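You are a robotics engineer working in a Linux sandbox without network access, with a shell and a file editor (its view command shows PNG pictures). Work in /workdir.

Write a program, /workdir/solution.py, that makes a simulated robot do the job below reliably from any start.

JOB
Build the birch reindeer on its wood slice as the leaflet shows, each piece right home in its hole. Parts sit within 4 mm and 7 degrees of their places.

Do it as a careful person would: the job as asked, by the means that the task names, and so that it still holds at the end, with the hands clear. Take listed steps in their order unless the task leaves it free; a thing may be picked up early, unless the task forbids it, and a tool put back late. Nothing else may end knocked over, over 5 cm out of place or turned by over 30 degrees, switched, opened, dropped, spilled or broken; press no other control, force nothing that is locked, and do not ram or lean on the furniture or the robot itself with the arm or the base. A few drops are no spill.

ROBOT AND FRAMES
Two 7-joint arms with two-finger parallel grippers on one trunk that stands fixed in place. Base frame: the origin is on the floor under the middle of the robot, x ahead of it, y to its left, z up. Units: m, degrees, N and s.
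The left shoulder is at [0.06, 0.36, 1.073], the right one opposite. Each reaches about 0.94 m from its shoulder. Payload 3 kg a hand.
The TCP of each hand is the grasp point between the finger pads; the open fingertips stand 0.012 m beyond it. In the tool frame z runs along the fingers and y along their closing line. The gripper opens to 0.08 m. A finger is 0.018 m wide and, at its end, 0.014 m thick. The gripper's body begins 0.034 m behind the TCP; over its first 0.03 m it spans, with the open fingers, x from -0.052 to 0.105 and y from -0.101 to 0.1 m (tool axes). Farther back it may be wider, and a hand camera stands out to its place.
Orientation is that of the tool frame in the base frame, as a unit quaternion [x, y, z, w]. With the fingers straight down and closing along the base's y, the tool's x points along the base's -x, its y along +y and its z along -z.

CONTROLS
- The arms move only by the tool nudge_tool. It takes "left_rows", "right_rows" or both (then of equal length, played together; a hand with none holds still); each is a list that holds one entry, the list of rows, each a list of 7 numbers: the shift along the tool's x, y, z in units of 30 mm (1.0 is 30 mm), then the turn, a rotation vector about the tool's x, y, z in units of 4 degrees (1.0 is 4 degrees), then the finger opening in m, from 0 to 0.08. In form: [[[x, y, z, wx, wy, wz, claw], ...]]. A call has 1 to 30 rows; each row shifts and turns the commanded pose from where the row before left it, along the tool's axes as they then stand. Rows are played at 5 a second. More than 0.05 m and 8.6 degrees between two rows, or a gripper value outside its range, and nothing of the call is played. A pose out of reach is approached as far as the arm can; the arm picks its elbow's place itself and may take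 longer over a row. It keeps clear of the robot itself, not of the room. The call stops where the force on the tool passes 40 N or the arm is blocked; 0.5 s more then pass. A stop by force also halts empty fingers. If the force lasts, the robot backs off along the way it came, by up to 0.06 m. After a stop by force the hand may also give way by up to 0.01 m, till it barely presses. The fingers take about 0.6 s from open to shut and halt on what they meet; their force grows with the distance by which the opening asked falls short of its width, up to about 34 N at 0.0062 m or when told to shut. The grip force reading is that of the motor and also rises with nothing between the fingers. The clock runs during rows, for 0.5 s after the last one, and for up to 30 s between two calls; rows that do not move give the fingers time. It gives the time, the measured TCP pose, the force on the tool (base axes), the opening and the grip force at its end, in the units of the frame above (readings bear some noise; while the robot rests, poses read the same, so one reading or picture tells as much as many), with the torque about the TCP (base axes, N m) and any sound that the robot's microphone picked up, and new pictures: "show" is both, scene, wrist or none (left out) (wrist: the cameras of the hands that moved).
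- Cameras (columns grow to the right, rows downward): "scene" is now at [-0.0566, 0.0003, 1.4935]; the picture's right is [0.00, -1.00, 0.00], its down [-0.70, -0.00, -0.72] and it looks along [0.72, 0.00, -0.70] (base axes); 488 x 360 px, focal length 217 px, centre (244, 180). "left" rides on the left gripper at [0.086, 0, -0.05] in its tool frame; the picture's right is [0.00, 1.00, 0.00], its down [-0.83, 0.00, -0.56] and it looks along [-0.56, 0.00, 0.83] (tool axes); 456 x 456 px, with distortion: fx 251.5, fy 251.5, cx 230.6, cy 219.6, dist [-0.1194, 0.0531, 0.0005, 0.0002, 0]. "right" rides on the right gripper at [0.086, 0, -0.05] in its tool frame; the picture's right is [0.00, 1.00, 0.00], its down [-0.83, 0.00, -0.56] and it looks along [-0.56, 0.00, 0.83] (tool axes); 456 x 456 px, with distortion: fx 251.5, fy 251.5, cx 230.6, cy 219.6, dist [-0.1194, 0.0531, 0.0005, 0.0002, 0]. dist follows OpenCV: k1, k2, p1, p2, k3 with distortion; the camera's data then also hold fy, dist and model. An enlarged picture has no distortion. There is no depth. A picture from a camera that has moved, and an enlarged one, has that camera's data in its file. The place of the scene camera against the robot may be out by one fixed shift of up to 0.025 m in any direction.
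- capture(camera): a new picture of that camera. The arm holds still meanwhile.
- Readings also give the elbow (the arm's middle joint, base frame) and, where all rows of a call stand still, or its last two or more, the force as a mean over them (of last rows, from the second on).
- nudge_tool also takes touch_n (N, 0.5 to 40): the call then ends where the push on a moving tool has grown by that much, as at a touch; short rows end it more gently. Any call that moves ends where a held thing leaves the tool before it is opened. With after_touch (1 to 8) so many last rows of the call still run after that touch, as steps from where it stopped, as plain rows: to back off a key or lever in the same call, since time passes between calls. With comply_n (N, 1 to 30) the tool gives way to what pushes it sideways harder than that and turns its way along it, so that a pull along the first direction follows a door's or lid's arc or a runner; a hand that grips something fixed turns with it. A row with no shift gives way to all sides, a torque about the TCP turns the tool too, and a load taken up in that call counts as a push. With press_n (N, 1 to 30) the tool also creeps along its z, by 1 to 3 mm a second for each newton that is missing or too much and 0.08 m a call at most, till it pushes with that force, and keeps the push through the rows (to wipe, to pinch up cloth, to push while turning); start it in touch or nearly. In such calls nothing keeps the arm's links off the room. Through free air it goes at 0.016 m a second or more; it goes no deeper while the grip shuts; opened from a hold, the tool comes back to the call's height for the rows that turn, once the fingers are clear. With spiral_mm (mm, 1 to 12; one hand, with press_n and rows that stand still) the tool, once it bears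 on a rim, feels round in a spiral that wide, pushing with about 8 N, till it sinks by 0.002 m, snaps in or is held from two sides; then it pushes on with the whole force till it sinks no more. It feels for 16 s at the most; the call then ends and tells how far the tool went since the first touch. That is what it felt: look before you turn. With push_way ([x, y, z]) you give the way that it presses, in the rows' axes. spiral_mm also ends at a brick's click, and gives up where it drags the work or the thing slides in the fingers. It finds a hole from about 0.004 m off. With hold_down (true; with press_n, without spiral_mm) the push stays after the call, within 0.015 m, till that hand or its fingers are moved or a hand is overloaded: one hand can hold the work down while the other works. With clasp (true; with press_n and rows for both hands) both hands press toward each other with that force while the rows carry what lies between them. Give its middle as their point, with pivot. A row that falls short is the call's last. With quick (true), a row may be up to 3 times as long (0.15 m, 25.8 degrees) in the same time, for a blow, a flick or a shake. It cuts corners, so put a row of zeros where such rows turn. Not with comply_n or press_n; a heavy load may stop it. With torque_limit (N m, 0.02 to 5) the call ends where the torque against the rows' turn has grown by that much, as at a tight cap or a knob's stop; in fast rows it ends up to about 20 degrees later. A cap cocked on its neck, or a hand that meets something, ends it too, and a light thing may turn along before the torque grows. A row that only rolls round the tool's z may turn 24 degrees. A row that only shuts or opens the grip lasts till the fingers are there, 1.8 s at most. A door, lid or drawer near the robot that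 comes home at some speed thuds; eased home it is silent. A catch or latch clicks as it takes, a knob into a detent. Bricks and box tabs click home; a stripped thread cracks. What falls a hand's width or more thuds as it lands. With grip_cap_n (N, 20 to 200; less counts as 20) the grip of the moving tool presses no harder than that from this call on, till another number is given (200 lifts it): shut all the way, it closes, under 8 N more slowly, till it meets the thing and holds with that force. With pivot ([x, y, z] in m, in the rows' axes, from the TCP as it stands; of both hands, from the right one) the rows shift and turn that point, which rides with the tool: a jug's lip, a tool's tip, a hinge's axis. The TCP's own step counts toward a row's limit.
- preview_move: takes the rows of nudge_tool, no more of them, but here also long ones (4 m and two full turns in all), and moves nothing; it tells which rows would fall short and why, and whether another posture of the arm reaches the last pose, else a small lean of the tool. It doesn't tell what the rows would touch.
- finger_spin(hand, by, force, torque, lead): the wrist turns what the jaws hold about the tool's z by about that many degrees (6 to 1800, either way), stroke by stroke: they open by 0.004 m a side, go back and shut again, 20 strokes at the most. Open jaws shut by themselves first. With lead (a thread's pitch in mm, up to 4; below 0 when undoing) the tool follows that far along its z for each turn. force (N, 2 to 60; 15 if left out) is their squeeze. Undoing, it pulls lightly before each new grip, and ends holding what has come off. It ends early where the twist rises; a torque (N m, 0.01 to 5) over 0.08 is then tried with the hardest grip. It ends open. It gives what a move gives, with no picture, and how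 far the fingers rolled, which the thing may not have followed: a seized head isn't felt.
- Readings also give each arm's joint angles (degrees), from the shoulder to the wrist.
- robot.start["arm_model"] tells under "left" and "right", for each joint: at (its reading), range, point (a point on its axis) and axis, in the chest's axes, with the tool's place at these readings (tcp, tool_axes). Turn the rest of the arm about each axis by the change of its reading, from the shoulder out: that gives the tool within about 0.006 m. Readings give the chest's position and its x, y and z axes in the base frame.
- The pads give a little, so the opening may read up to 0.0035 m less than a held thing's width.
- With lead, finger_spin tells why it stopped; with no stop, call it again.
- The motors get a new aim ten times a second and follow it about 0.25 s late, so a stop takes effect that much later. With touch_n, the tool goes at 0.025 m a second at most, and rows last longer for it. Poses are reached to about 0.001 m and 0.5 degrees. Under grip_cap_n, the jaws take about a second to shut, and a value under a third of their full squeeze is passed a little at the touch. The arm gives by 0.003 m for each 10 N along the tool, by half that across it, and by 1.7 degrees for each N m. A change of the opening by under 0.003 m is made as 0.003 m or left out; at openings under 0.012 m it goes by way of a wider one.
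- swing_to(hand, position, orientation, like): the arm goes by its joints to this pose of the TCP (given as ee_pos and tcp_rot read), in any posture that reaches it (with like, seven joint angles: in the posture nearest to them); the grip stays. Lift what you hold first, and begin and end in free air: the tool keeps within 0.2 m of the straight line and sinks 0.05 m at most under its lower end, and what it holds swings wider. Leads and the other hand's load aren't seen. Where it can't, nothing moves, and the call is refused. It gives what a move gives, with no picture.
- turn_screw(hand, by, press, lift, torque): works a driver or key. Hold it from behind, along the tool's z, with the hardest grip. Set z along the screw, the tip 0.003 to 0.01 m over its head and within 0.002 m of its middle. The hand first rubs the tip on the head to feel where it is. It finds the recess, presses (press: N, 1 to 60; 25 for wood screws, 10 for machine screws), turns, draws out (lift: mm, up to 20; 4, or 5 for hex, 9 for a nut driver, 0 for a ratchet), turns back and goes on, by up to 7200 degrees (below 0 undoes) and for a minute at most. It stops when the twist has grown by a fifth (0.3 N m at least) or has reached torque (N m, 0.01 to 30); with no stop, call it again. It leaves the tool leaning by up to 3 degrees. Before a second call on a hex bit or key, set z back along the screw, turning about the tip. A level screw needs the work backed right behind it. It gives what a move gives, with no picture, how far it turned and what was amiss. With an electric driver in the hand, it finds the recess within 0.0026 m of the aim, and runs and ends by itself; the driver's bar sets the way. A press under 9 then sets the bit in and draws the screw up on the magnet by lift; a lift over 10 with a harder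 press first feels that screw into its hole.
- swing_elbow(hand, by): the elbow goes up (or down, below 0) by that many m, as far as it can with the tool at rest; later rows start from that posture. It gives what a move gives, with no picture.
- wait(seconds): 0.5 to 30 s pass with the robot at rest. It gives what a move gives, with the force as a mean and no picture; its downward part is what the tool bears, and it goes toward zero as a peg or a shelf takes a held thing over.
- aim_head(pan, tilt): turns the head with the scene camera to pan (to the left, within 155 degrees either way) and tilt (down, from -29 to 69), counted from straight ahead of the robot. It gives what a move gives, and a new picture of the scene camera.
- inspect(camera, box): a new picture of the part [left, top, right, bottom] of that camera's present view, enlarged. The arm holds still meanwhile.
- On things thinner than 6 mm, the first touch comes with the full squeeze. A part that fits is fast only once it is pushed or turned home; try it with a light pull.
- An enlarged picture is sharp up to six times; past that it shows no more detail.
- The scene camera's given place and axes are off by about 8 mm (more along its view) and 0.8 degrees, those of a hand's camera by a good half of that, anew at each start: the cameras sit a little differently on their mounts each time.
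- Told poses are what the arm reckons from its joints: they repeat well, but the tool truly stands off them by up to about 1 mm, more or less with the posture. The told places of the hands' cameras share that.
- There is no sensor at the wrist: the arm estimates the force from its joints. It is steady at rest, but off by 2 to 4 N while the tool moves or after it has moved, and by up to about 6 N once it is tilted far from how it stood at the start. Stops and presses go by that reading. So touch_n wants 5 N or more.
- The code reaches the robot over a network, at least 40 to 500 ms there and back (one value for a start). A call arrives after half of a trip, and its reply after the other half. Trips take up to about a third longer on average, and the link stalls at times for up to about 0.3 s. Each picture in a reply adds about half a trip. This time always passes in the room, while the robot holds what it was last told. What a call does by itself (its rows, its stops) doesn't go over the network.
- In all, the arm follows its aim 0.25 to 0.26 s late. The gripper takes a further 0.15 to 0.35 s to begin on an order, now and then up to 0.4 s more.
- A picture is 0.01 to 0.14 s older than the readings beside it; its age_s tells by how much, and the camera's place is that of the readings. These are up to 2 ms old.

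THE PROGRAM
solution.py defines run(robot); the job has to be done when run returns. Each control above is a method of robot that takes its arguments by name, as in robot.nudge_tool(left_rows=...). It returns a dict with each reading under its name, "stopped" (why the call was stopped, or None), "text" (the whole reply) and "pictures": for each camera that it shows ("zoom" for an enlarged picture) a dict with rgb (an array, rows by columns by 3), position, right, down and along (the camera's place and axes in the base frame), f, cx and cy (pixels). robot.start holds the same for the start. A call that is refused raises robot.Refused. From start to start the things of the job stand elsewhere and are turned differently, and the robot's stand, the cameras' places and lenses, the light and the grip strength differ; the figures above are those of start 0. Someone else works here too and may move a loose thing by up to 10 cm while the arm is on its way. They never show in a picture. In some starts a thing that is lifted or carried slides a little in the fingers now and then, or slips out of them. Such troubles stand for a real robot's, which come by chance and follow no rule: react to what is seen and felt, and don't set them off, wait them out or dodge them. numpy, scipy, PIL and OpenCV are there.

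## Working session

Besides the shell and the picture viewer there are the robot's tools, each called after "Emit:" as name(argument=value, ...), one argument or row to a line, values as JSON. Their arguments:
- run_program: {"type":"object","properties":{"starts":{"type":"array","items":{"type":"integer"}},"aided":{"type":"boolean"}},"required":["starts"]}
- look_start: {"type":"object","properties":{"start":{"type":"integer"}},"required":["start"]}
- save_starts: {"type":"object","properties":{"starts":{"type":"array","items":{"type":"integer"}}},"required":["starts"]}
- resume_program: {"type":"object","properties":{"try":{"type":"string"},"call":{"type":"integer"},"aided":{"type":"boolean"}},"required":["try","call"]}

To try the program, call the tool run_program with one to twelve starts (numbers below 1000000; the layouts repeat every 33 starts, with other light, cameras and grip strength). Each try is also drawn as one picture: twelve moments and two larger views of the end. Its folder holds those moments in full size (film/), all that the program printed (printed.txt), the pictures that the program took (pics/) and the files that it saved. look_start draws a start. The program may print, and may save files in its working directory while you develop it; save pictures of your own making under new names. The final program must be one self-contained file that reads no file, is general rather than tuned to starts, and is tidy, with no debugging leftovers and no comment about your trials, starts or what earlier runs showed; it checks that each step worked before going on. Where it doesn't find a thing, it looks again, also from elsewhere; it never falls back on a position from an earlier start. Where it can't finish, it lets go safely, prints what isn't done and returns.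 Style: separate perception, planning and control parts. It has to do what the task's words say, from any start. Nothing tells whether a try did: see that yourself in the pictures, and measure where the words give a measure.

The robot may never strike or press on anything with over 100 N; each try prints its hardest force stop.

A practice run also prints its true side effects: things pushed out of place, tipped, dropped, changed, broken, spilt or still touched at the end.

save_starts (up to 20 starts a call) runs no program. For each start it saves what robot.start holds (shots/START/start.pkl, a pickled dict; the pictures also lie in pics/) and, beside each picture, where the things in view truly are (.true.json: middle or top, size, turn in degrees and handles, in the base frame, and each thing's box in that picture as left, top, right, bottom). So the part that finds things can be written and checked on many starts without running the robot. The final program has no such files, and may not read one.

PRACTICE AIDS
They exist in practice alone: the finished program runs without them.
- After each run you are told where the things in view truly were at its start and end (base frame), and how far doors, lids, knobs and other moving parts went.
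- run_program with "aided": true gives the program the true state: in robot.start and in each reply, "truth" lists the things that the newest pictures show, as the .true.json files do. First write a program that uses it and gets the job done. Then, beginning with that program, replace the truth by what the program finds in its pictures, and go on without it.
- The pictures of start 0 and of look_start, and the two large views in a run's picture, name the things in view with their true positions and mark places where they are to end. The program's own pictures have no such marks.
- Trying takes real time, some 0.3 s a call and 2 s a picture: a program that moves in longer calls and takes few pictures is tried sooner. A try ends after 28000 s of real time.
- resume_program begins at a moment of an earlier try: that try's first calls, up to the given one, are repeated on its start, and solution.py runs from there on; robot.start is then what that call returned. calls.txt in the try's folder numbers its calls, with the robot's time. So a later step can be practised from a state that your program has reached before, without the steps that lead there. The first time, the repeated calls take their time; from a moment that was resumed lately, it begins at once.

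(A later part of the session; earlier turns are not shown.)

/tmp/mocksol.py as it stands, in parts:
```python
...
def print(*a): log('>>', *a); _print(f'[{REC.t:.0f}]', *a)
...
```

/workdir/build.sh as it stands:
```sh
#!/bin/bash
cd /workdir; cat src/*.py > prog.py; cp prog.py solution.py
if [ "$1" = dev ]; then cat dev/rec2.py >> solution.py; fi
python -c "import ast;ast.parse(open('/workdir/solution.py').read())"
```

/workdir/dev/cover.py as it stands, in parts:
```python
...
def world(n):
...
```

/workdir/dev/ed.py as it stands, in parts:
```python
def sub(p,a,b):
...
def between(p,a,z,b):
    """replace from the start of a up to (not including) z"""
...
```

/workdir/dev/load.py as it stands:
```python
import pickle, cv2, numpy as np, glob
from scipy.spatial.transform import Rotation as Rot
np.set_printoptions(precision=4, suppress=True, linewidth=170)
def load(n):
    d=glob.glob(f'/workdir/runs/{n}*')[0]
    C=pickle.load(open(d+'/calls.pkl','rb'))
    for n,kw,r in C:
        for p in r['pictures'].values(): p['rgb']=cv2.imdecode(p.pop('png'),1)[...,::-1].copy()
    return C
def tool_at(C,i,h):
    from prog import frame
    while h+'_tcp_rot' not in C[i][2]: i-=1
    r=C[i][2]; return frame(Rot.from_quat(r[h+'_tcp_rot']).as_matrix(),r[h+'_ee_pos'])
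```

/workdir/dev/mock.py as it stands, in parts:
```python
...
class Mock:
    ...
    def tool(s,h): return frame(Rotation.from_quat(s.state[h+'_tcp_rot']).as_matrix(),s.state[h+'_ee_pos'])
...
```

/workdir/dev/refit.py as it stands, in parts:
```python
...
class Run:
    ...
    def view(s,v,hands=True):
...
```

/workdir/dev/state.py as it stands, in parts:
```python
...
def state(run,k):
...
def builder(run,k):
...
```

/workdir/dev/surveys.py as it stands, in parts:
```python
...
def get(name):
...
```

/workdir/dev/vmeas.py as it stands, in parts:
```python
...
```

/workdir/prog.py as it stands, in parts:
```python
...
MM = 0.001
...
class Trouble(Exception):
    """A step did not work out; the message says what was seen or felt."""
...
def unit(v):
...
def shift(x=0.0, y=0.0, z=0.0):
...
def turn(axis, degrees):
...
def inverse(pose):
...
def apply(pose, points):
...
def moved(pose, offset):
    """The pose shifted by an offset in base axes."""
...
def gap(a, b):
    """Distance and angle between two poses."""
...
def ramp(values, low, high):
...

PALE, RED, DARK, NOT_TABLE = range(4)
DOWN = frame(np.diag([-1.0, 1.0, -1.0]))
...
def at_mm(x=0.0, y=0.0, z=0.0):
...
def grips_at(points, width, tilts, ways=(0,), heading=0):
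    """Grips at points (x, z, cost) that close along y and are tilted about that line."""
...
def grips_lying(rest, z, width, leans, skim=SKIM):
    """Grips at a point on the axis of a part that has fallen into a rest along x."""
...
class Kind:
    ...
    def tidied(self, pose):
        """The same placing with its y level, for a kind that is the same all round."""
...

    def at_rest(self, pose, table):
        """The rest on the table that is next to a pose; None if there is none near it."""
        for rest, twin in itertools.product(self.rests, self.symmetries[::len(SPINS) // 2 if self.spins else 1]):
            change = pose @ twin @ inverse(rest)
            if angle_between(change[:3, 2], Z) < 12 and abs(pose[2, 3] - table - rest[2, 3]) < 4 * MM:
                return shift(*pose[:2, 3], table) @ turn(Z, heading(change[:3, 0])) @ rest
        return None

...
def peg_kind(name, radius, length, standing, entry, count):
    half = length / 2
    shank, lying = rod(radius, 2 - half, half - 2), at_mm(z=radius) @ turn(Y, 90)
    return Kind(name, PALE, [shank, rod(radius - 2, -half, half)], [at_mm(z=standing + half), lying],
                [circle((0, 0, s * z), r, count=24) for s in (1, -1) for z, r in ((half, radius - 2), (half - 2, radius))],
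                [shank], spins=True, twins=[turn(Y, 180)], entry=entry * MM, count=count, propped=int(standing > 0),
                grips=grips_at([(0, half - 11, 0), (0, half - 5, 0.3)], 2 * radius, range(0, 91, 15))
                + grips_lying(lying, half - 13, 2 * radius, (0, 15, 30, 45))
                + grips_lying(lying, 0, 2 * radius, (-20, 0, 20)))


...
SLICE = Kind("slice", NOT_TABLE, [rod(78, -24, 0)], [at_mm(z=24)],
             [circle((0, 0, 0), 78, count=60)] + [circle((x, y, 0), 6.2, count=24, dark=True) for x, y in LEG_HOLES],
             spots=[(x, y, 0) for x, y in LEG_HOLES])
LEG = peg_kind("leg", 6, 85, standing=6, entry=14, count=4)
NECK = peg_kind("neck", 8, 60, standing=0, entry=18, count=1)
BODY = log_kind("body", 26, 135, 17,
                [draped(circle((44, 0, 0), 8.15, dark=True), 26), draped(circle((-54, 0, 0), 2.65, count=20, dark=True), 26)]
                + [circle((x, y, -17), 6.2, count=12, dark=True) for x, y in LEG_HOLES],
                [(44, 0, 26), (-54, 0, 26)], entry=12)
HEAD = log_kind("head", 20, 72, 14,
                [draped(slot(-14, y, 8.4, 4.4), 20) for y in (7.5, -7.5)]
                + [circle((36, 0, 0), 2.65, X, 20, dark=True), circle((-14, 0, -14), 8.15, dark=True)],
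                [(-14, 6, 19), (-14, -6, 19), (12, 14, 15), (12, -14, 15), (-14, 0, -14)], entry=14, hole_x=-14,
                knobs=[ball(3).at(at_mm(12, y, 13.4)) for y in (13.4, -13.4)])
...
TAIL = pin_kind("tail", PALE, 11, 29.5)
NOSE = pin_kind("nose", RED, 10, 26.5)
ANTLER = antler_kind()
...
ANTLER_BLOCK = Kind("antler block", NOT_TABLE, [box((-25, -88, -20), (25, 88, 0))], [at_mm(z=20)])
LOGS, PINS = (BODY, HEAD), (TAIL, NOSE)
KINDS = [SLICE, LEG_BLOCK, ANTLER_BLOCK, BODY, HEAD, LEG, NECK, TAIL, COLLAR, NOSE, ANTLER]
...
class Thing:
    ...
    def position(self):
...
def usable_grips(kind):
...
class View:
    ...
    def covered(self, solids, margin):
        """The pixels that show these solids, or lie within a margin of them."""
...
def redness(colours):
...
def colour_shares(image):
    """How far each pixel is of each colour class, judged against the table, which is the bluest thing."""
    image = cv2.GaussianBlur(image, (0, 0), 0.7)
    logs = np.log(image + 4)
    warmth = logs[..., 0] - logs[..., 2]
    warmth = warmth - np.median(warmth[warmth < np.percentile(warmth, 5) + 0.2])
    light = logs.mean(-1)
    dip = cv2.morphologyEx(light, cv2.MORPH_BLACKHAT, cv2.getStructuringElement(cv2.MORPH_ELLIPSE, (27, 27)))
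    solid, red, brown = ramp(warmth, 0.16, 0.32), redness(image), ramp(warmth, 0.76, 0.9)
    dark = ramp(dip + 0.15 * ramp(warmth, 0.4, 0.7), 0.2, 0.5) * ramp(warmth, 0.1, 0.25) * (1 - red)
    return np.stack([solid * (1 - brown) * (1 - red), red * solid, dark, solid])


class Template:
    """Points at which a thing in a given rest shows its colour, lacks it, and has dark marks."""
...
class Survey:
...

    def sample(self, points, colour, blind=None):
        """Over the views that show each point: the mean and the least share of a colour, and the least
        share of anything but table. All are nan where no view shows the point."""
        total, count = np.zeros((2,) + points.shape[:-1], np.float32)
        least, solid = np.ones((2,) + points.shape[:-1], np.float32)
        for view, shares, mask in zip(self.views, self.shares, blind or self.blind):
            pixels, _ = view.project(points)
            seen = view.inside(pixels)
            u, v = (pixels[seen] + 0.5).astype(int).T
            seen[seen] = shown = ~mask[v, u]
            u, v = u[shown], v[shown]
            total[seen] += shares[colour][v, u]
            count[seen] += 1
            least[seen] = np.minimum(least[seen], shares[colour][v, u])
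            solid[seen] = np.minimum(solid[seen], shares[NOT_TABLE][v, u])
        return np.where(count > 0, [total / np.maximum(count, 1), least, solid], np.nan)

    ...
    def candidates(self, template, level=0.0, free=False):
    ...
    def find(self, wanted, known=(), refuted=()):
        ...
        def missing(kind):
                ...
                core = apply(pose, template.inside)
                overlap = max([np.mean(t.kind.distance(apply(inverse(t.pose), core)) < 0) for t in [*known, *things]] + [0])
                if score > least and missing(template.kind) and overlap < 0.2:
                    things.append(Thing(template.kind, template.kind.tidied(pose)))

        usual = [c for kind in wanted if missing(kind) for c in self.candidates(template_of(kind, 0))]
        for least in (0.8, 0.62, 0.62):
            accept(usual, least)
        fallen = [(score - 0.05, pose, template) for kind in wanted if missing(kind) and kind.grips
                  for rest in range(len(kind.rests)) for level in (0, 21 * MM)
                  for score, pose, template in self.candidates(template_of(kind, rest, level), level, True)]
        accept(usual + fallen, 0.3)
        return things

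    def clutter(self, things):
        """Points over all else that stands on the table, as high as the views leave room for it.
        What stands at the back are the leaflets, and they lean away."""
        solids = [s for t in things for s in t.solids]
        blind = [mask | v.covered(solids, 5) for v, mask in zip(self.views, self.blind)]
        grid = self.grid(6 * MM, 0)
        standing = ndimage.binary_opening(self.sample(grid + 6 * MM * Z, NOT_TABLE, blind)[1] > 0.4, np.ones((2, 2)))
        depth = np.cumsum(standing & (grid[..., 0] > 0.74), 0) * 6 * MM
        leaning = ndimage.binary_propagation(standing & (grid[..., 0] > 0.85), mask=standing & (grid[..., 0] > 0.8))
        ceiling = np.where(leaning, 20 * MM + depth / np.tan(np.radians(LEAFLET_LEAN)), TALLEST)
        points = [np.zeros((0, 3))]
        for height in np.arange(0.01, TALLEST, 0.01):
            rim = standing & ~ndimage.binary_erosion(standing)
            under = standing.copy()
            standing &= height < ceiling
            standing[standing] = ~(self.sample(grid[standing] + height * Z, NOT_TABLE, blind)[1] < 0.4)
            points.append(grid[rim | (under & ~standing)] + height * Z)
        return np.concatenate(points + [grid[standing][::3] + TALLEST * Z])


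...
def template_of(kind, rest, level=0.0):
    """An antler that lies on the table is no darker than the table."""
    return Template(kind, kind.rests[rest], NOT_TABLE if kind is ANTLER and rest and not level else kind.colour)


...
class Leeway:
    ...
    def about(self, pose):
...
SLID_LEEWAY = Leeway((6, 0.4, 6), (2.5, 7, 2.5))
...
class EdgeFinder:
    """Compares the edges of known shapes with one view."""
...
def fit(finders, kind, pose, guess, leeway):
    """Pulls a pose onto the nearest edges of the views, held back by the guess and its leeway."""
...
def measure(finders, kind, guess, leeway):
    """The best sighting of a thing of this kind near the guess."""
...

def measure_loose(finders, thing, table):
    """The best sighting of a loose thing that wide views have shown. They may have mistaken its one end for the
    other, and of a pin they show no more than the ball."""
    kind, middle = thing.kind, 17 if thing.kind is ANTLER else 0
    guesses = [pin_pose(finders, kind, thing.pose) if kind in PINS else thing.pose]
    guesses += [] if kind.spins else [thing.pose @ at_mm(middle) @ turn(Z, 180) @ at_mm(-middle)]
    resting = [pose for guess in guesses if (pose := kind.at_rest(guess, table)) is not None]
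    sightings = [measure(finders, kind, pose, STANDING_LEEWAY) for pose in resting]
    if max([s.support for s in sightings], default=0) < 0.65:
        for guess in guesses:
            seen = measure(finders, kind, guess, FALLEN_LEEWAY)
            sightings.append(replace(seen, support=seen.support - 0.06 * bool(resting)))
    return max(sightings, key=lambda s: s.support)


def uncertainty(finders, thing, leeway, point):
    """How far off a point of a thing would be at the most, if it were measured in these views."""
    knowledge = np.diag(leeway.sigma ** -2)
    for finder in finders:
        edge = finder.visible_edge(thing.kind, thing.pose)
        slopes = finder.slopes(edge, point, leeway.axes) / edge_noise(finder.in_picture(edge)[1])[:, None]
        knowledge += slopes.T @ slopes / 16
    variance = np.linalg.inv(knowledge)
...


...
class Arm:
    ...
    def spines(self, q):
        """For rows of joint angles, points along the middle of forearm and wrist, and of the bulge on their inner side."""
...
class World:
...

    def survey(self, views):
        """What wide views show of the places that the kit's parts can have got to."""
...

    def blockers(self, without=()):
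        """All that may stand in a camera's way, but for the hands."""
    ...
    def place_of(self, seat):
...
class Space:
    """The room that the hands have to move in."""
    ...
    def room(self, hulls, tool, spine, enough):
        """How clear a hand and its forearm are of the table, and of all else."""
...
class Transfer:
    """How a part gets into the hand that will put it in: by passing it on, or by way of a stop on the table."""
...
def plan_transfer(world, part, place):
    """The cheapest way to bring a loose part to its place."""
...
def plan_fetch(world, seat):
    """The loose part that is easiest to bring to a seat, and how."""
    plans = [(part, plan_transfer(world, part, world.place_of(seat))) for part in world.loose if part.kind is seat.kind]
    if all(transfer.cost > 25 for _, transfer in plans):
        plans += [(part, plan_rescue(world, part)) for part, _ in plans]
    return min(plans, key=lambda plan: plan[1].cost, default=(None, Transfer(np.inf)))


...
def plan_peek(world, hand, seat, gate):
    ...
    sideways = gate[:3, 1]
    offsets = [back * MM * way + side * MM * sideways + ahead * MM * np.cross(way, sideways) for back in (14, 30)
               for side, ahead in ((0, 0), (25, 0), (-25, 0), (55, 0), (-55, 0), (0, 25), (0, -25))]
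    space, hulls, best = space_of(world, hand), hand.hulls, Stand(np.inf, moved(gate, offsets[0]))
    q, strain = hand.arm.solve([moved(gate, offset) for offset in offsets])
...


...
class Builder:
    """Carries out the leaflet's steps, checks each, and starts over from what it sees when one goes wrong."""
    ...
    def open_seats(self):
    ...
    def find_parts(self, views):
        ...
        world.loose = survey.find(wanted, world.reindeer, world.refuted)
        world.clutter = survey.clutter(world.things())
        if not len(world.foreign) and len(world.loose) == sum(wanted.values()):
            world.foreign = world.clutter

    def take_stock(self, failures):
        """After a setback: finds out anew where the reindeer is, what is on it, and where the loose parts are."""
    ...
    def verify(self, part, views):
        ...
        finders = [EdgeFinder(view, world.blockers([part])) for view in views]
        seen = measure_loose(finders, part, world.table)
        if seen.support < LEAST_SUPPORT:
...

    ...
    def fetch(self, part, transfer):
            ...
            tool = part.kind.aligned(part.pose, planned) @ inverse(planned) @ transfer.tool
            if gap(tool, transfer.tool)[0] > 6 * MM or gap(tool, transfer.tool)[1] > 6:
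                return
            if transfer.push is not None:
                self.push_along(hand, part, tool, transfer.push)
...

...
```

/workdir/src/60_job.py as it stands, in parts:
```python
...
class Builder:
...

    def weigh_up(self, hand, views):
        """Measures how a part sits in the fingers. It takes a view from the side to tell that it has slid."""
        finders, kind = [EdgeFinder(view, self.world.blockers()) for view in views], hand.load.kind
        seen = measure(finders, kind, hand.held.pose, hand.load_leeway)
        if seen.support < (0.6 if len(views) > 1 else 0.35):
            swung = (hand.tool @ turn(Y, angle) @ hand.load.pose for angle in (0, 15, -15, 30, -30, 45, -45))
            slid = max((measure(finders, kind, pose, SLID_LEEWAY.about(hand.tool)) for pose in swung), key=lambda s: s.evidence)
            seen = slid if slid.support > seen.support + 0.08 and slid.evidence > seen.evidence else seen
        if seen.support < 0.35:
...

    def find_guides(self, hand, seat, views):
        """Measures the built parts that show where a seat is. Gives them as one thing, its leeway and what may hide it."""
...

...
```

```bash
cd /workdir && export OMP_NUM_THREADS=1 && python - <<'E'
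import sys; sys.path.insert(0,'dev')
from ed import *
sub('mod',"PALE, RED, DARK, NOT_TABLE = range(4)","PALE, BARK, RED, DARK, NOT_TABLE = range(5)")
sub('mod',"grips=grips_at([(0, half - 11, 0), (0, half - 5, 0.3)], 2 * radius, range(0, 91, 15))",
          "grips=grips_at([(0, half - 21, 0), (0, half - 11, 0.7), (0, half - 5, 1.2)], 2 * radius, range(0, 91, 15))")
sub('mod',"LOGS, PINS = (BODY, HEAD), (TAIL, NOSE)","PEGS, LOGS, PINS = (LEG, NECK), (BODY, HEAD), (TAIL, NOSE)")
sub('per','''    solid, red, brown = ramp(warmth, 0.16, 0.32), redness(image), ramp(warmth, 0.76, 0.9)
''','''    solid, red = ramp(warmth, 0.16, 0.32), redness(image)
    pale, bark = (solid * (1 - red) * (1 - ramp(warmth, *limits)) for limits in ((0.76, 0.9), (0.59, 0.69)))
''')
sub('per',"return np.stack([solid * (1 - brown) * (1 - red), red * solid, dark, solid])","return np.stack([pale, bark, red * solid, dark, solid])")
sub('per','''    """An antler that lies on the table is no darker than the table."""
    return Template(kind, kind.rests[rest], NOT_TABLE if kind is ANTLER and rest and not level else kind.colour)''',
'''    """On the slice only its bark tells a pale thing. An antler that lies on the table is no darker than the table."""
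    colour = BARK if level and kind.colour == PALE else NOT_TABLE if kind is ANTLER and rest and not level else kind.colour
    return Template(kind, kind.rests[rest], colour)''')
sub('per','''        fallen = [(score - 0.05, pose, template) for kind in wanted if missing(kind) and kind.grips
                  for rest in range(len(kind.rests)) for level in (0, 21 * MM)
                  for score, pose, template in self.candidates(template_of(kind, rest, level), level, True)]
''','''        unexplained = self.without([t for t in [*known, *things] if t.kind.grips], 1)
        fallen = [(score - 0.05, pose, template) for kind in wanted if missing(kind) and kind.grips
                  for rest in range(len(kind.rests)) for level in (0, 22 * MM)
                  for score, pose, template in unexplained.candidates(template_of(kind, rest, level), level, True)
                  if apply(pose, kind.points)[:, 2].min() < self.table + 30 * MM]
''')
sub('per','''    def sample(self, points, colour, blind=None):''','''    def without(self, things, margin):
        """The same views, but for the pixels that show these things or lie within a margin of them."""
        rest, solids = copy.copy(self), [s for t in things for s in t.solids]
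        rest.blind = [mask | view.covered(solids, margin) for view, mask in zip(self.views, self.blind)]
        return rest

    def sample(self, points, colour):''')
sub('per',"zip(self.views, self.shares, blind or self.blind)","zip(self.views, self.shares, self.blind)")
sub('per','''        solids = [s for t in things for s in t.solids]
        blind = [mask | v.covered(solids, 5) for v, mask in zip(self.views, self.blind)]
        grid = self.grid(6 * MM, 0)
        standing = ndimage.binary_opening(self.sample(grid + 6 * MM * Z, NOT_TABLE, blind)[1] > 0.4, np.ones((2, 2)))
''','''        rest, grid = self.without(things, 5), self.grid(6 * MM, 0)
        standing = ndimage.binary_opening(rest.sample(grid + 6 * MM * Z, NOT_TABLE)[1] > 0.4, np.ones((2, 2)))
''')
sub('per',"~(self.sample(grid[standing] + height * Z, NOT_TABLE, blind)[1] < 0.4)","~(rest.sample(grid[standing] + height * Z, NOT_TABLE)[1] < 0.4)")
between('job','''    def weigh_up(self, hand, views):''','''    def find_guides(''','''    def weigh_up(self, hand, views):
        """Measures how a part sits in the fingers."""
        seen = measure_held([EdgeFinder(view, self.world.blockers()) for view in views], hand.held, hand.tool, hand.load_leeway)
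        if seen.support < 0.35:
            raise Trouble(f"the pictures do not show how the {hand.load.kind.name} sits in the fingers")
        hand.load = Thing(hand.load.kind, inverse(hand.tool) @ seen.pose)

''')
sub('edg','''def uncertainty(finders''','''def measure_held(finders, thing, tool, leeway):
    """The best sighting of a thing in a tool's fingers. It takes a view from the side to tell that it has sunk or
    swung there, and only its ends tell that a peg has slid along itself."""
    kind, seen = thing.kind, measure(finders, thing.kind, thing.pose, leeway)
    if seen.support < (0.6 if len(finders) > 1 else 0.35):
        sinking = unit(tool[2, 1] * tool[:3, 1] - Z)
        guesses = [tool @ turn(Y, angle) @ inverse(tool) @ thing.pose for angle in (0, 15, -15, 30, -30, 45, -45)]
        guesses += [moved(thing.pose, depth * MM * sinking) for depth in (9, 18)]
        slid = max((measure(finders, kind, pose, SLID_LEEWAY.about(tool)) for pose in guesses), key=lambda s: s.evidence)
        seen = slid if slid.support > seen.support + 0.08 and slid.evidence > seen.evidence else seen
    if kind in PEGS:
        guesses = [seen.pose @ at_mm(z=along) for along in range(-30, 31, 3)]
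        slid = max((fit(finders, kind, pose, pose, leeway) for pose in guesses), key=lambda s: s.evidence)
        seen = slid if slid.evidence > seen.evidence + 8 else seen
    return seen


def uncertainty(finders''')
sub('pla','''    """The loose part that is easiest to bring to a seat, and how."""''','''    """The loose part to bring to a seat next, and how: one that has fallen onto the slice, or else the easiest."""''')
sub('pla','''    return min(plans, key=lambda plan: plan[1].cost, default=(None, Transfer(np.inf)))''',
'''    return min(plans, key=lambda plan: plan[1].cost - 30 * world.on_slice(plan[0]), default=(None, Transfer(np.inf)))''')
sub('pla','''    def survey(self, views):''','''    def on_slice(self, part):
        return np.linalg.norm((part.position - self.slice.position)[:2]) < SLICE.solids[0].radius

    def survey(self, views):''')
sub('pla',"ahead * MM * np.cross(way, sideways) for back in (14, 30)\n","ahead * MM * np.cross(way, sideways)\n               for back in ((22, 34) if seat.kind in PEGS else (14, 30))\n")
E
cat dev/ed.py | head -20; grep -n "def weigh_up" -A 12 src/60_job.py | head -20; ./build.sh dev; python dev/tsv.py 035
```

```text
def sub(p,a,b):
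    p='/workdir/'+({'head':'src/00_head.py','geo':'src/10_geometry.py','mod':'src/20_models.py','per':'src/30_perception.py','edg':'src/35_edges.py','pla':'src/40_planning.py','con':'src/50_control.py','job':'src/60_job.py','rec':'dev/rec2.py'}.get(p,p))
    s=open(p).read(); assert s.count(a)==1,(p,a,s.count(a)); open(p,'w').write(s.replace(a,b))
def between(p,a,z,b):
    """replace from the start of a up to (not including) z"""
    p='/workdir/'+({'head':'src/00_head.py','geo':'src/10_geometry.py','mod':'src/20_models.py','per':'src/30_perception.py','edg':'src/35_edges.py','pla':'src/40_planning.py','con':'src/50_control.py','job':'src/60_job.py','rec':'dev/rec2.py'}.get(p,p))
    s=open(p).read(); assert s.count(a)==1,(p,a,s.count(a)); i=s.index(a); j=s.index(z,i+len(a)) if z else len(s); open(p,'w').write(s[:i]+b+s[j:])
415:    def weigh_up(self, hand, views):
416-        """Measures how a part sits in the fingers."""
417-        seen = measure_held([EdgeFinder(view, self.world.blockers()) for view in views], hand.held, hand.tool, hand.load_leeway)
418-        if seen.support < 0.35:
419-            raise Trouble(f"the pictures do not show how the {hand.load.kind.name} sits in the fingers")
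420-        hand.load = Thing(hand.load.kind, inverse(hand.tool) @ seen.pose)
421-
422-    def find_guides(self, hand, seat, views):
423-        """Measures the built parts that show where a seat is. Gives them as one thing, its leeway and what may hide it."""
424-        world, guides = self.world, self.world.guides(seat)
425-        guide, blockers = joined(guides), world.blockers(guides) + hand.held.solids
426-        leeway = WOBBLE_LEEWAY.about(guide.pose) if seat.parent is HEAD else GUIDE_LEEWAY
427-        seen = measure([EdgeFinder(view, blockers) for view in views], guide.kind, guide.pose, leeway)
035_start143_0 10 9s LOST [] NEW [] MISSING []
035_start143_1 10 5s LOST [] NEW [] MISSING []
035_start144_0 10 7s LOST [] NEW [] MISSING []
035_start144_1 10 4s LOST [] NEW [] MISSING []
035_start149_0 10 7s LOST [] NEW [] MISSING []
035_start149_1 10 6s LOST ['leg[756 106 826]!'] NEW ['leg[792  71 773]!'] MISSING []
035_start149_2 10 5s LOST ['leg[754 109 821]!'] NEW ['leg[792  71 772]!'] MISSING []
035_start149_4 10 5s LOST ['leg[ 596 -181  809]!'] NEW ['leg[790  71 773]!'] MISSING []
```

```bash
cd /workdir && export OMP_NUM_THREADS=1 && cat > /tmp/t.py <<'E'
import sys; sys.path.insert(0,'/workdir/dev')
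from surveys import *
for n in ('035_start149_1','035_start149_4'):
    b,views,things=get(n); w=b.world; b.find_parts(views); S.LOG.clear(); plan_fetch(w,b.open_seats[0]); print('\n'.join(S.LOG))
E
python /tmp/t.py; python dev/state.py 035_start149 17
```

```text
   0.0 plan_fetch leg left 0.3 tilt 15 grip [ 0.   0.  21.5]  (13.2s)
   0.0 plan_fetch leg left 15.3 tilt 22 grip [-10.21   0.     3.72] S (11.9s)
resume at call 555 take_stock
```

```bash
cd /workdir && export OMP_NUM_THREADS=1 && python - <<'E'
import sys; sys.path.insert(0,'dev')
from ed import *
sub('pla','''    plans = [(part, plan_transfer(world, part, world.place_of(seat))) for part in world.loose if part.kind is seat.kind]
''','''    parts = [part for part in world.loose if part.kind is seat.kind]
    plans = [(part, plan_transfer(world, part, world.place_of(seat))) for part in list(filter(world.on_slice, parts)) or parts]
''')
sub('pla',"key=lambda plan: plan[1].cost - 30 * world.on_slice(plan[0]),","key=lambda plan: plan[1].cost,")
E
./build.sh dev; cat > /tmp/t.py <<'E'
import sys; sys.path.insert(0,'/workdir/dev')
from surveys import *
for n in ('035_start149_1','035_start149_2','035_start149_4'):
    b,views,things=get(n); w=b.world; b.find_parts(views); S.LOG.clear(); p,t=plan_fetch(w,b.open_seats[0]); print('\n'.join(S.LOG)); print(p.position*1e3,p.pose[:3,2],w.slice.position)
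    c=w.clutter; print(c[np.linalg.norm(c[:,:2]-w.slice.position[:2],axis=1)<0.085].round(3).tolist()[:10])
E
python /tmp/t.py
```

```text
   0.0 plan_rescue leg left 19.0 tilt 0 grip [ 6.81  0.09 -0.37] R (5.0s)
   0.0 plan_fetch leg left 19.0 tilt 0 grip [ 6.81  0.09 -0.37] R (16.8s)
[791.5   70.75 773.01] [ 0.84 -0.53 -0.05] [0.77 0.05 0.76]
[]
   0.0 plan_fetch leg left 15.7 tilt 3 grip [-8.7  0.   0. ] S (12.2s)
[791.7   70.81 772.41] [ 0.84 -0.54 -0.04] [0.77 0.05 0.76]
[]
   0.0 plan_fetch leg left 15.3 tilt 22 grip [-10.21   0.     3.72] S (13.5s)
[790.5   70.73 772.88] [ 0.84 -0.54 -0.06] [0.77 0.05 0.76]
[]
```

```bash
cd /workdir && cat > /tmp/stock.py <<'E'

_work = Builder.work
def work(b):
    b.take_stock(1); _work(b)
Builder.work = work
E
python dev/state.py 035_start149 17 /tmp/stock.py
```

```text
resume at call 555 take_stock
```

Emit:
resume_program(
  try="035_start149",
  call=555,
)

```text
start 149: the program ran to its end; ended at 2490 s after 713 calls; force stops 0; side effects: none; picture: runs/036_start149/film.png
truly, at the start (base frame, m): small birch slice middle [0.769, 0.052, 0.752], turned 159.0 degrees; thin birch leg middle [0.627, 0.31, 0.788], turned -88.0 degrees; thin birch leg middle [0.687, 0.313, 0.788], turned -88.0 degrees; thin birch leg middle [0.629, 0.255, 0.788], turned -88.0 degrees; thin birch leg middle [0.689, 0.258, 0.788], turned -88.0 degrees; reindeer body middle [0.589, -0.225, 0.761], turned -83.0 degrees; thick birch neck middle [0.77, 0.314, 0.77], turned 99.0 degrees; red collar ring middle [0.561, 0.26, 0.747], turned 174.0 degrees; reindeer head middle [0.616, 0.048, 0.757], turned -62.0 degrees; brown antler middle [0.749, -0.233, 0.781], turned 8.0 degrees; brown antler middle [0.742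, -0.189, 0.781], turned 8.0 degrees; red nose middle [0.814, -0.169, 0.758], turned -60.0 degrees; white pompom tail middle [0.685, -0.315, 0.76], turned -104.0 degrees; antler block middle [0.721, -0.164, 0.75], turned 8.0 degrees; boxwood pick middle [0.618, 0.41, 0.773], turned -90.0 degrees; leg block middle [0.659, 0.256, 0.75], turned -88.0 degrees
truly, at the end (base frame, m): small birch slice middle [0.769, 0.052, 0.752], turned 159.0 degrees; thin birch leg middle [0.805, 0.027, 0.792], turned 24.0 degrees; thin birch leg middle [0.726, 0.056, 0.792], turned -112.0 degrees; thin birch leg middle [0.734, 0.077, 0.792], turned -107.0 degrees; thin birch leg middle [0.793, 0.071, 0.77], turned 57.0 degrees; reindeer body middle [0.589, -0.225, 0.761], turned -83.0 degrees; thick birch neck middle [0.77, 0.314, 0.77], turned 99.0 degrees; red collar ring middle [0.561, 0.26, 0.747], turned 174.0 degrees; reindeer head middle [0.616, 0.048, 0.757], turned -62.0 degrees; brown antler middle [0.749, -0.233, 0.781], turned 8.0 degrees; brown antler middle [0.742, -0.189, 0.781], turned 8.0 degrees; red nose middle [0.814, -0.169, 0.758], turned -60.0 degrees; white pompom tail middle [0.685, -0.315, 0.76], turned -104.0 degrees; boxwood pick middle [0.618, 0.41, 0.773], turned -90.0 degrees; brass candle cup middle [0.597, 0.485, 0.756], turned -90.0 degrees; brass candle cup middle [0.597, 0.555, 0.756], turned -90.0 degrees
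[1087] Setback: something keeps the left hand from its goal.
[1205] Setback: something keeps the left hand from its goal.
[1320] Setback: something keeps the left hand from its goal.
[1430] Setback: no way was found to bring the leg to its place.
[1570] Setback: no way was found to bring the leg to its place.
[1708] Setback: something keeps the left hand from its goal.
[1826] Setback: no way was found to bring the leg to its place.
[1966] Setback: something keeps the left hand from its goal.
[2091] Setback: something keeps the left hand from its goal.
[2202] Setback: no way was found to bring the leg to its place.
[2343] Setback: no way was found to bring the leg to its place.
[2481] Setback: something keeps the left hand from its goal.
[2490] Not done: leg, body, neck, tail, collar, head, antler, antler, nose
real 1175s cpu 411s calls 714 pics 168
```

```bash
cd /workdir && export OMP_NUM_THREADS=1 && awk '$1<1450' runs/036_start149/log.txt | grep -v -E "slice|SEATED|check|plan_review| find " | cut -c1-250 | head -40; python dev/vmeas.py 036_start149 380 $(grep -E "leg FALLEN" runs/036_start149/log.txt | head -2 | grep -o "#[0-9]*" | tr -d '#')
```

```text
   0.0 -- S0 call 0 take_stock
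1037.3 -- S1 call 49 add leg
1037.3 plan_fetch leg left 15.8 tilt 24 grip [-10.21   0.    -3.72] S (13.1s)
1078.4 measure #6 leg FALLEN x2 sup 0.76 n259 d [ 1.   0.6 -1.3] [-0.6 -0.9 -0.8] 
1085.0 home_in miss [-0.06  1.61  3.66] 0.82 
1087.2 >> Setback: something keeps the left hand from its goal.
1087.2 -- S2 call 66 take_stock
1157.5 -- S3 call 111 add leg
1157.5 plan_fetch leg left 17.5 tilt 23 grip [-10.21   0.    -3.72] S (13.0s)
1196.0 measure #13 leg FALLEN x2 sup 0.76 n259 d [ 0.2  1.6 -2. ] [-1.  -1.5 -0. ] 
1202.4 home_in miss [0.06 1.83 3.88] 0.37 
1204.7 >> Setback: something keeps the left hand from its goal.
1204.7 -- S4 call 128 take_stock
1282.1 -- S5 call 176 add leg
1282.1 plan_fetch leg left 19.7 tilt 25 grip [-10.21   0.    -3.72] S (12.7s)
1311.0 measure #20 leg FALLEN x2 sup 0.72 n259 d [-1.6  2.5 -2.5] [ 0.   0.1 -0.2] 
1317.3 home_in miss [0.37 0.88 3.34] 0.62 
1319.6 >> Setback: something keeps the left hand from its goal.
1319.6 -- S6 call 189 take_stock
1391.5 -- S7 call 234 add leg
1391.5 plan_rescue leg NONE (5.2s)
1391.5 plan_fetch leg NONE (17.8s)
1430.3 measure #27 leg FALLEN x2 sup 0.60 n244 d [ 1.6  0.5 -5. ] [-0.1 -0.2  0. ] 
1430.3 plan_rescue leg NONE (5.3s)
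1430.3 plan_fetch leg NONE (17.7s)
1430.3 >> Setback: no way was found to bring the leg to its place.
1430.3 -- S8 call 242 take_stock
```

View /tmp/w.png

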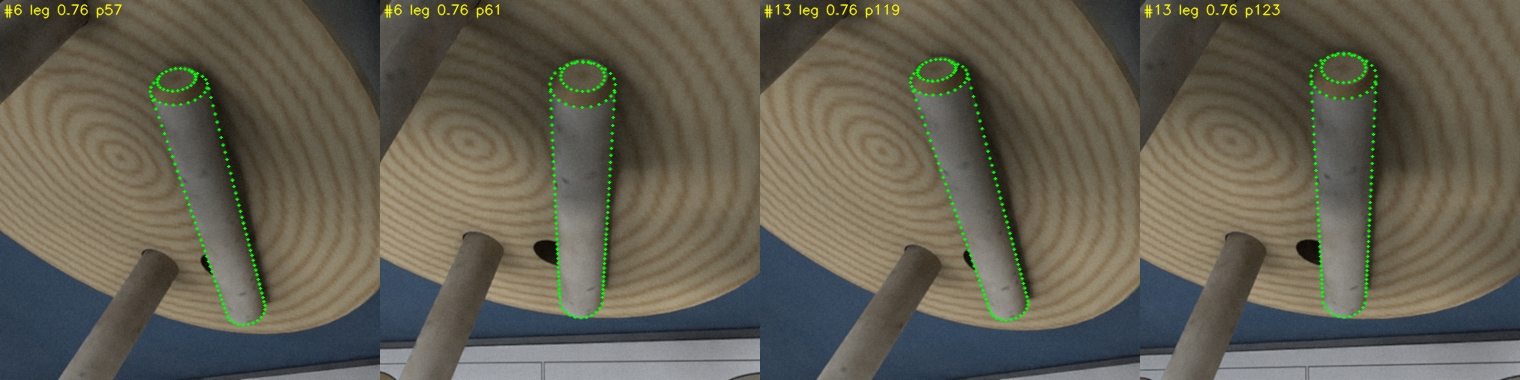

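```bash
cd /workdir && export OMP_NUM_THREADS=1 && python - <<'E'
import sys; sys.path.insert(0,'dev')
from ed import *
sub('mod','''                + grips_lying(lying, half - 13, 2 * radius, (0, 15, 30, 45))
                + grips_lying(lying, 0, 2 * radius, (-20, 0, 20)))''','''                + grips_lying(lying, half - 13, 2 * radius, (0, 15, 30, 45))
                + [grip for z in np.arange(0, half - 18, 7) for grip in grips_lying(lying, z, 2 * radius, (-20, 0, 20))])''')
sub('mod','''    def at_rest(self, pose, table):
        """The rest on the table that is next to a pose; None if there is none near it."""''','''    def at_rest(self, pose, ground):
        """The rest on level ground that is next to a pose; None if there is none near it."""''')
sub('mod',"abs(pose[2, 3] - table - rest[2, 3]) < 4 * MM:\n                return shift(*pose[:2, 3], table)","abs(pose[2, 3] - ground - rest[2, 3]) < 5 * MM:\n                return shift(*pose[:2, 3], ground)")
sub('edg',"def measure_loose(finders, thing, table):","def measure_loose(finders, thing, ground):")
sub('edg',"kind.at_rest(guess, table)","kind.at_rest(guess, ground)")
sub('job',"measure_loose(finders, part, world.table)","measure_loose(finders, part, world.ground_under(part))")
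sub('pla','''    def survey(self, views):''','''    def ground_under(self, part):
        return self.slice.position[2] if self.on_slice(part) else self.table

    def survey(self, views):''')
sub('job','''        world.clutter = survey.clutter(world.things())
''','''        for part in world.loose:
            if (pose := part.kind.at_rest(part.pose, world.ground_under(part))) is not None:
                part.pose = part.kind.tidied(pose)
        world.clutter = survey.clutter(world.things())
''')
sub('job','''            if gap(tool, transfer.tool)[0] > 6 * MM or gap(tool, transfer.tool)[1] > 6:
                return
''','''            room = Space(world, [part]).room(hand.hulls, tool, hand.arm.spines(hand.joints[None])[0], 2 * MM)
            if gap(tool, transfer.tool)[0] > 6 * MM or gap(tool, transfer.tool)[1] > 6 or min(room) < 0:
                return
''')
E
./build.sh dev; python /tmp/t.py; cat > /tmp/t2.py <<'E'
import sys,time; sys.path.insert(0,'/workdir/dev')
from surveys import *
for k in KINDS: print(k.name,len(usable_grips(k)),end=' ')
b=state.builder('036_start149',8); w=b.world; S.LOG.clear(); p=[t for t in w.loose if t.kind is LEG][0]; print(p.pose[:3,2:].T)
p.pose=LEG.tidied(LEG.at_rest(p.pose,w.ground_under(p))); plan_fetch(w,b.open_seats[0]); print('\n'.join(S.LOG))
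E
python /tmp/t2.py
```

```text
   0.0 plan_fetch leg left 15.2 tilt 0 grip [-8.7  0.   7. ] S (15.1s)
[791.5   70.75 769.84] [ 0.84 -0.54  0.  ] [0.77 0.05 0.76]
[]
   0.0 plan_fetch leg left 15.2 tilt 0 grip [-8.7  0.   7. ] S (15.4s)
[791.7   70.81 770.43] [ 0.84 -0.54  0.  ] [0.77 0.05 0.76]
[]
   0.0 plan_rescue leg NONE (4.9s)
   0.0 plan_fetch leg NONE (20.2s)
[790.5   70.73 768.68] [ 0.84 -0.54  0.  ] [0.77 0.05 0.76]
[]
slice 0 leg block 0 antler block 0 body 178 head 294 leg 71 neck 59 tail 31 collar 11 nose 31 antler 138 [[-0.84  0.54 -0.02]
 [ 0.79  0.07  0.77]]
   0.0 plan_rescue leg NONE (4.9s)
   0.0 plan_fetch leg NONE (20.0s)
```

```bash
cd /workdir && ls && wc -l src/* && cat build.sh && ls dev
```

```text
build.sh
dev
lay.py
mont.py
pics
plotlay.py
prog.py
runs
shots
solution.py
src
start0
    37 src/00_head.py
   199 src/10_geometry.py
   409 src/20_models.py
   246 src/30_perception.py
   307 src/35_edges.py
   648 src/40_planning.py
   107 src/50_control.py
   578 src/60_job.py
  2531 total
#!/bin/bash
cd /workdir; cat src/*.py > prog.py; cp prog.py solution.py
if [ "$1" = dev ]; then cat dev/rec2.py >> solution.py; fi
python -c "import ast;ast.parse(open('/workdir/solution.py').read())"
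ba0.py
col.py
cover.py
drop.py
e1.py
e10.py
e2.py
e3.py
e4.py
e5.py
e6.py
e7.py
e8.py
e9.py
ed.py
kin_dev.py
lib0.py
lineup.py
load.py
meas.py
meas_antler.py
meas_tab.py
mock.py
mockall.sh
mounts.pkl
near.py
reach.py
rec.py
rec2.py
refit.py
shapes_dev.py
spot.py
state.py
surveys.py
sv
t1.py
t2.py
t3.py
tedge.py
thand.py
tplan.py
track.py
tsurvey.py
tsv.py
vmeas.py
vsurvey.py
vworld.py
why.py
```

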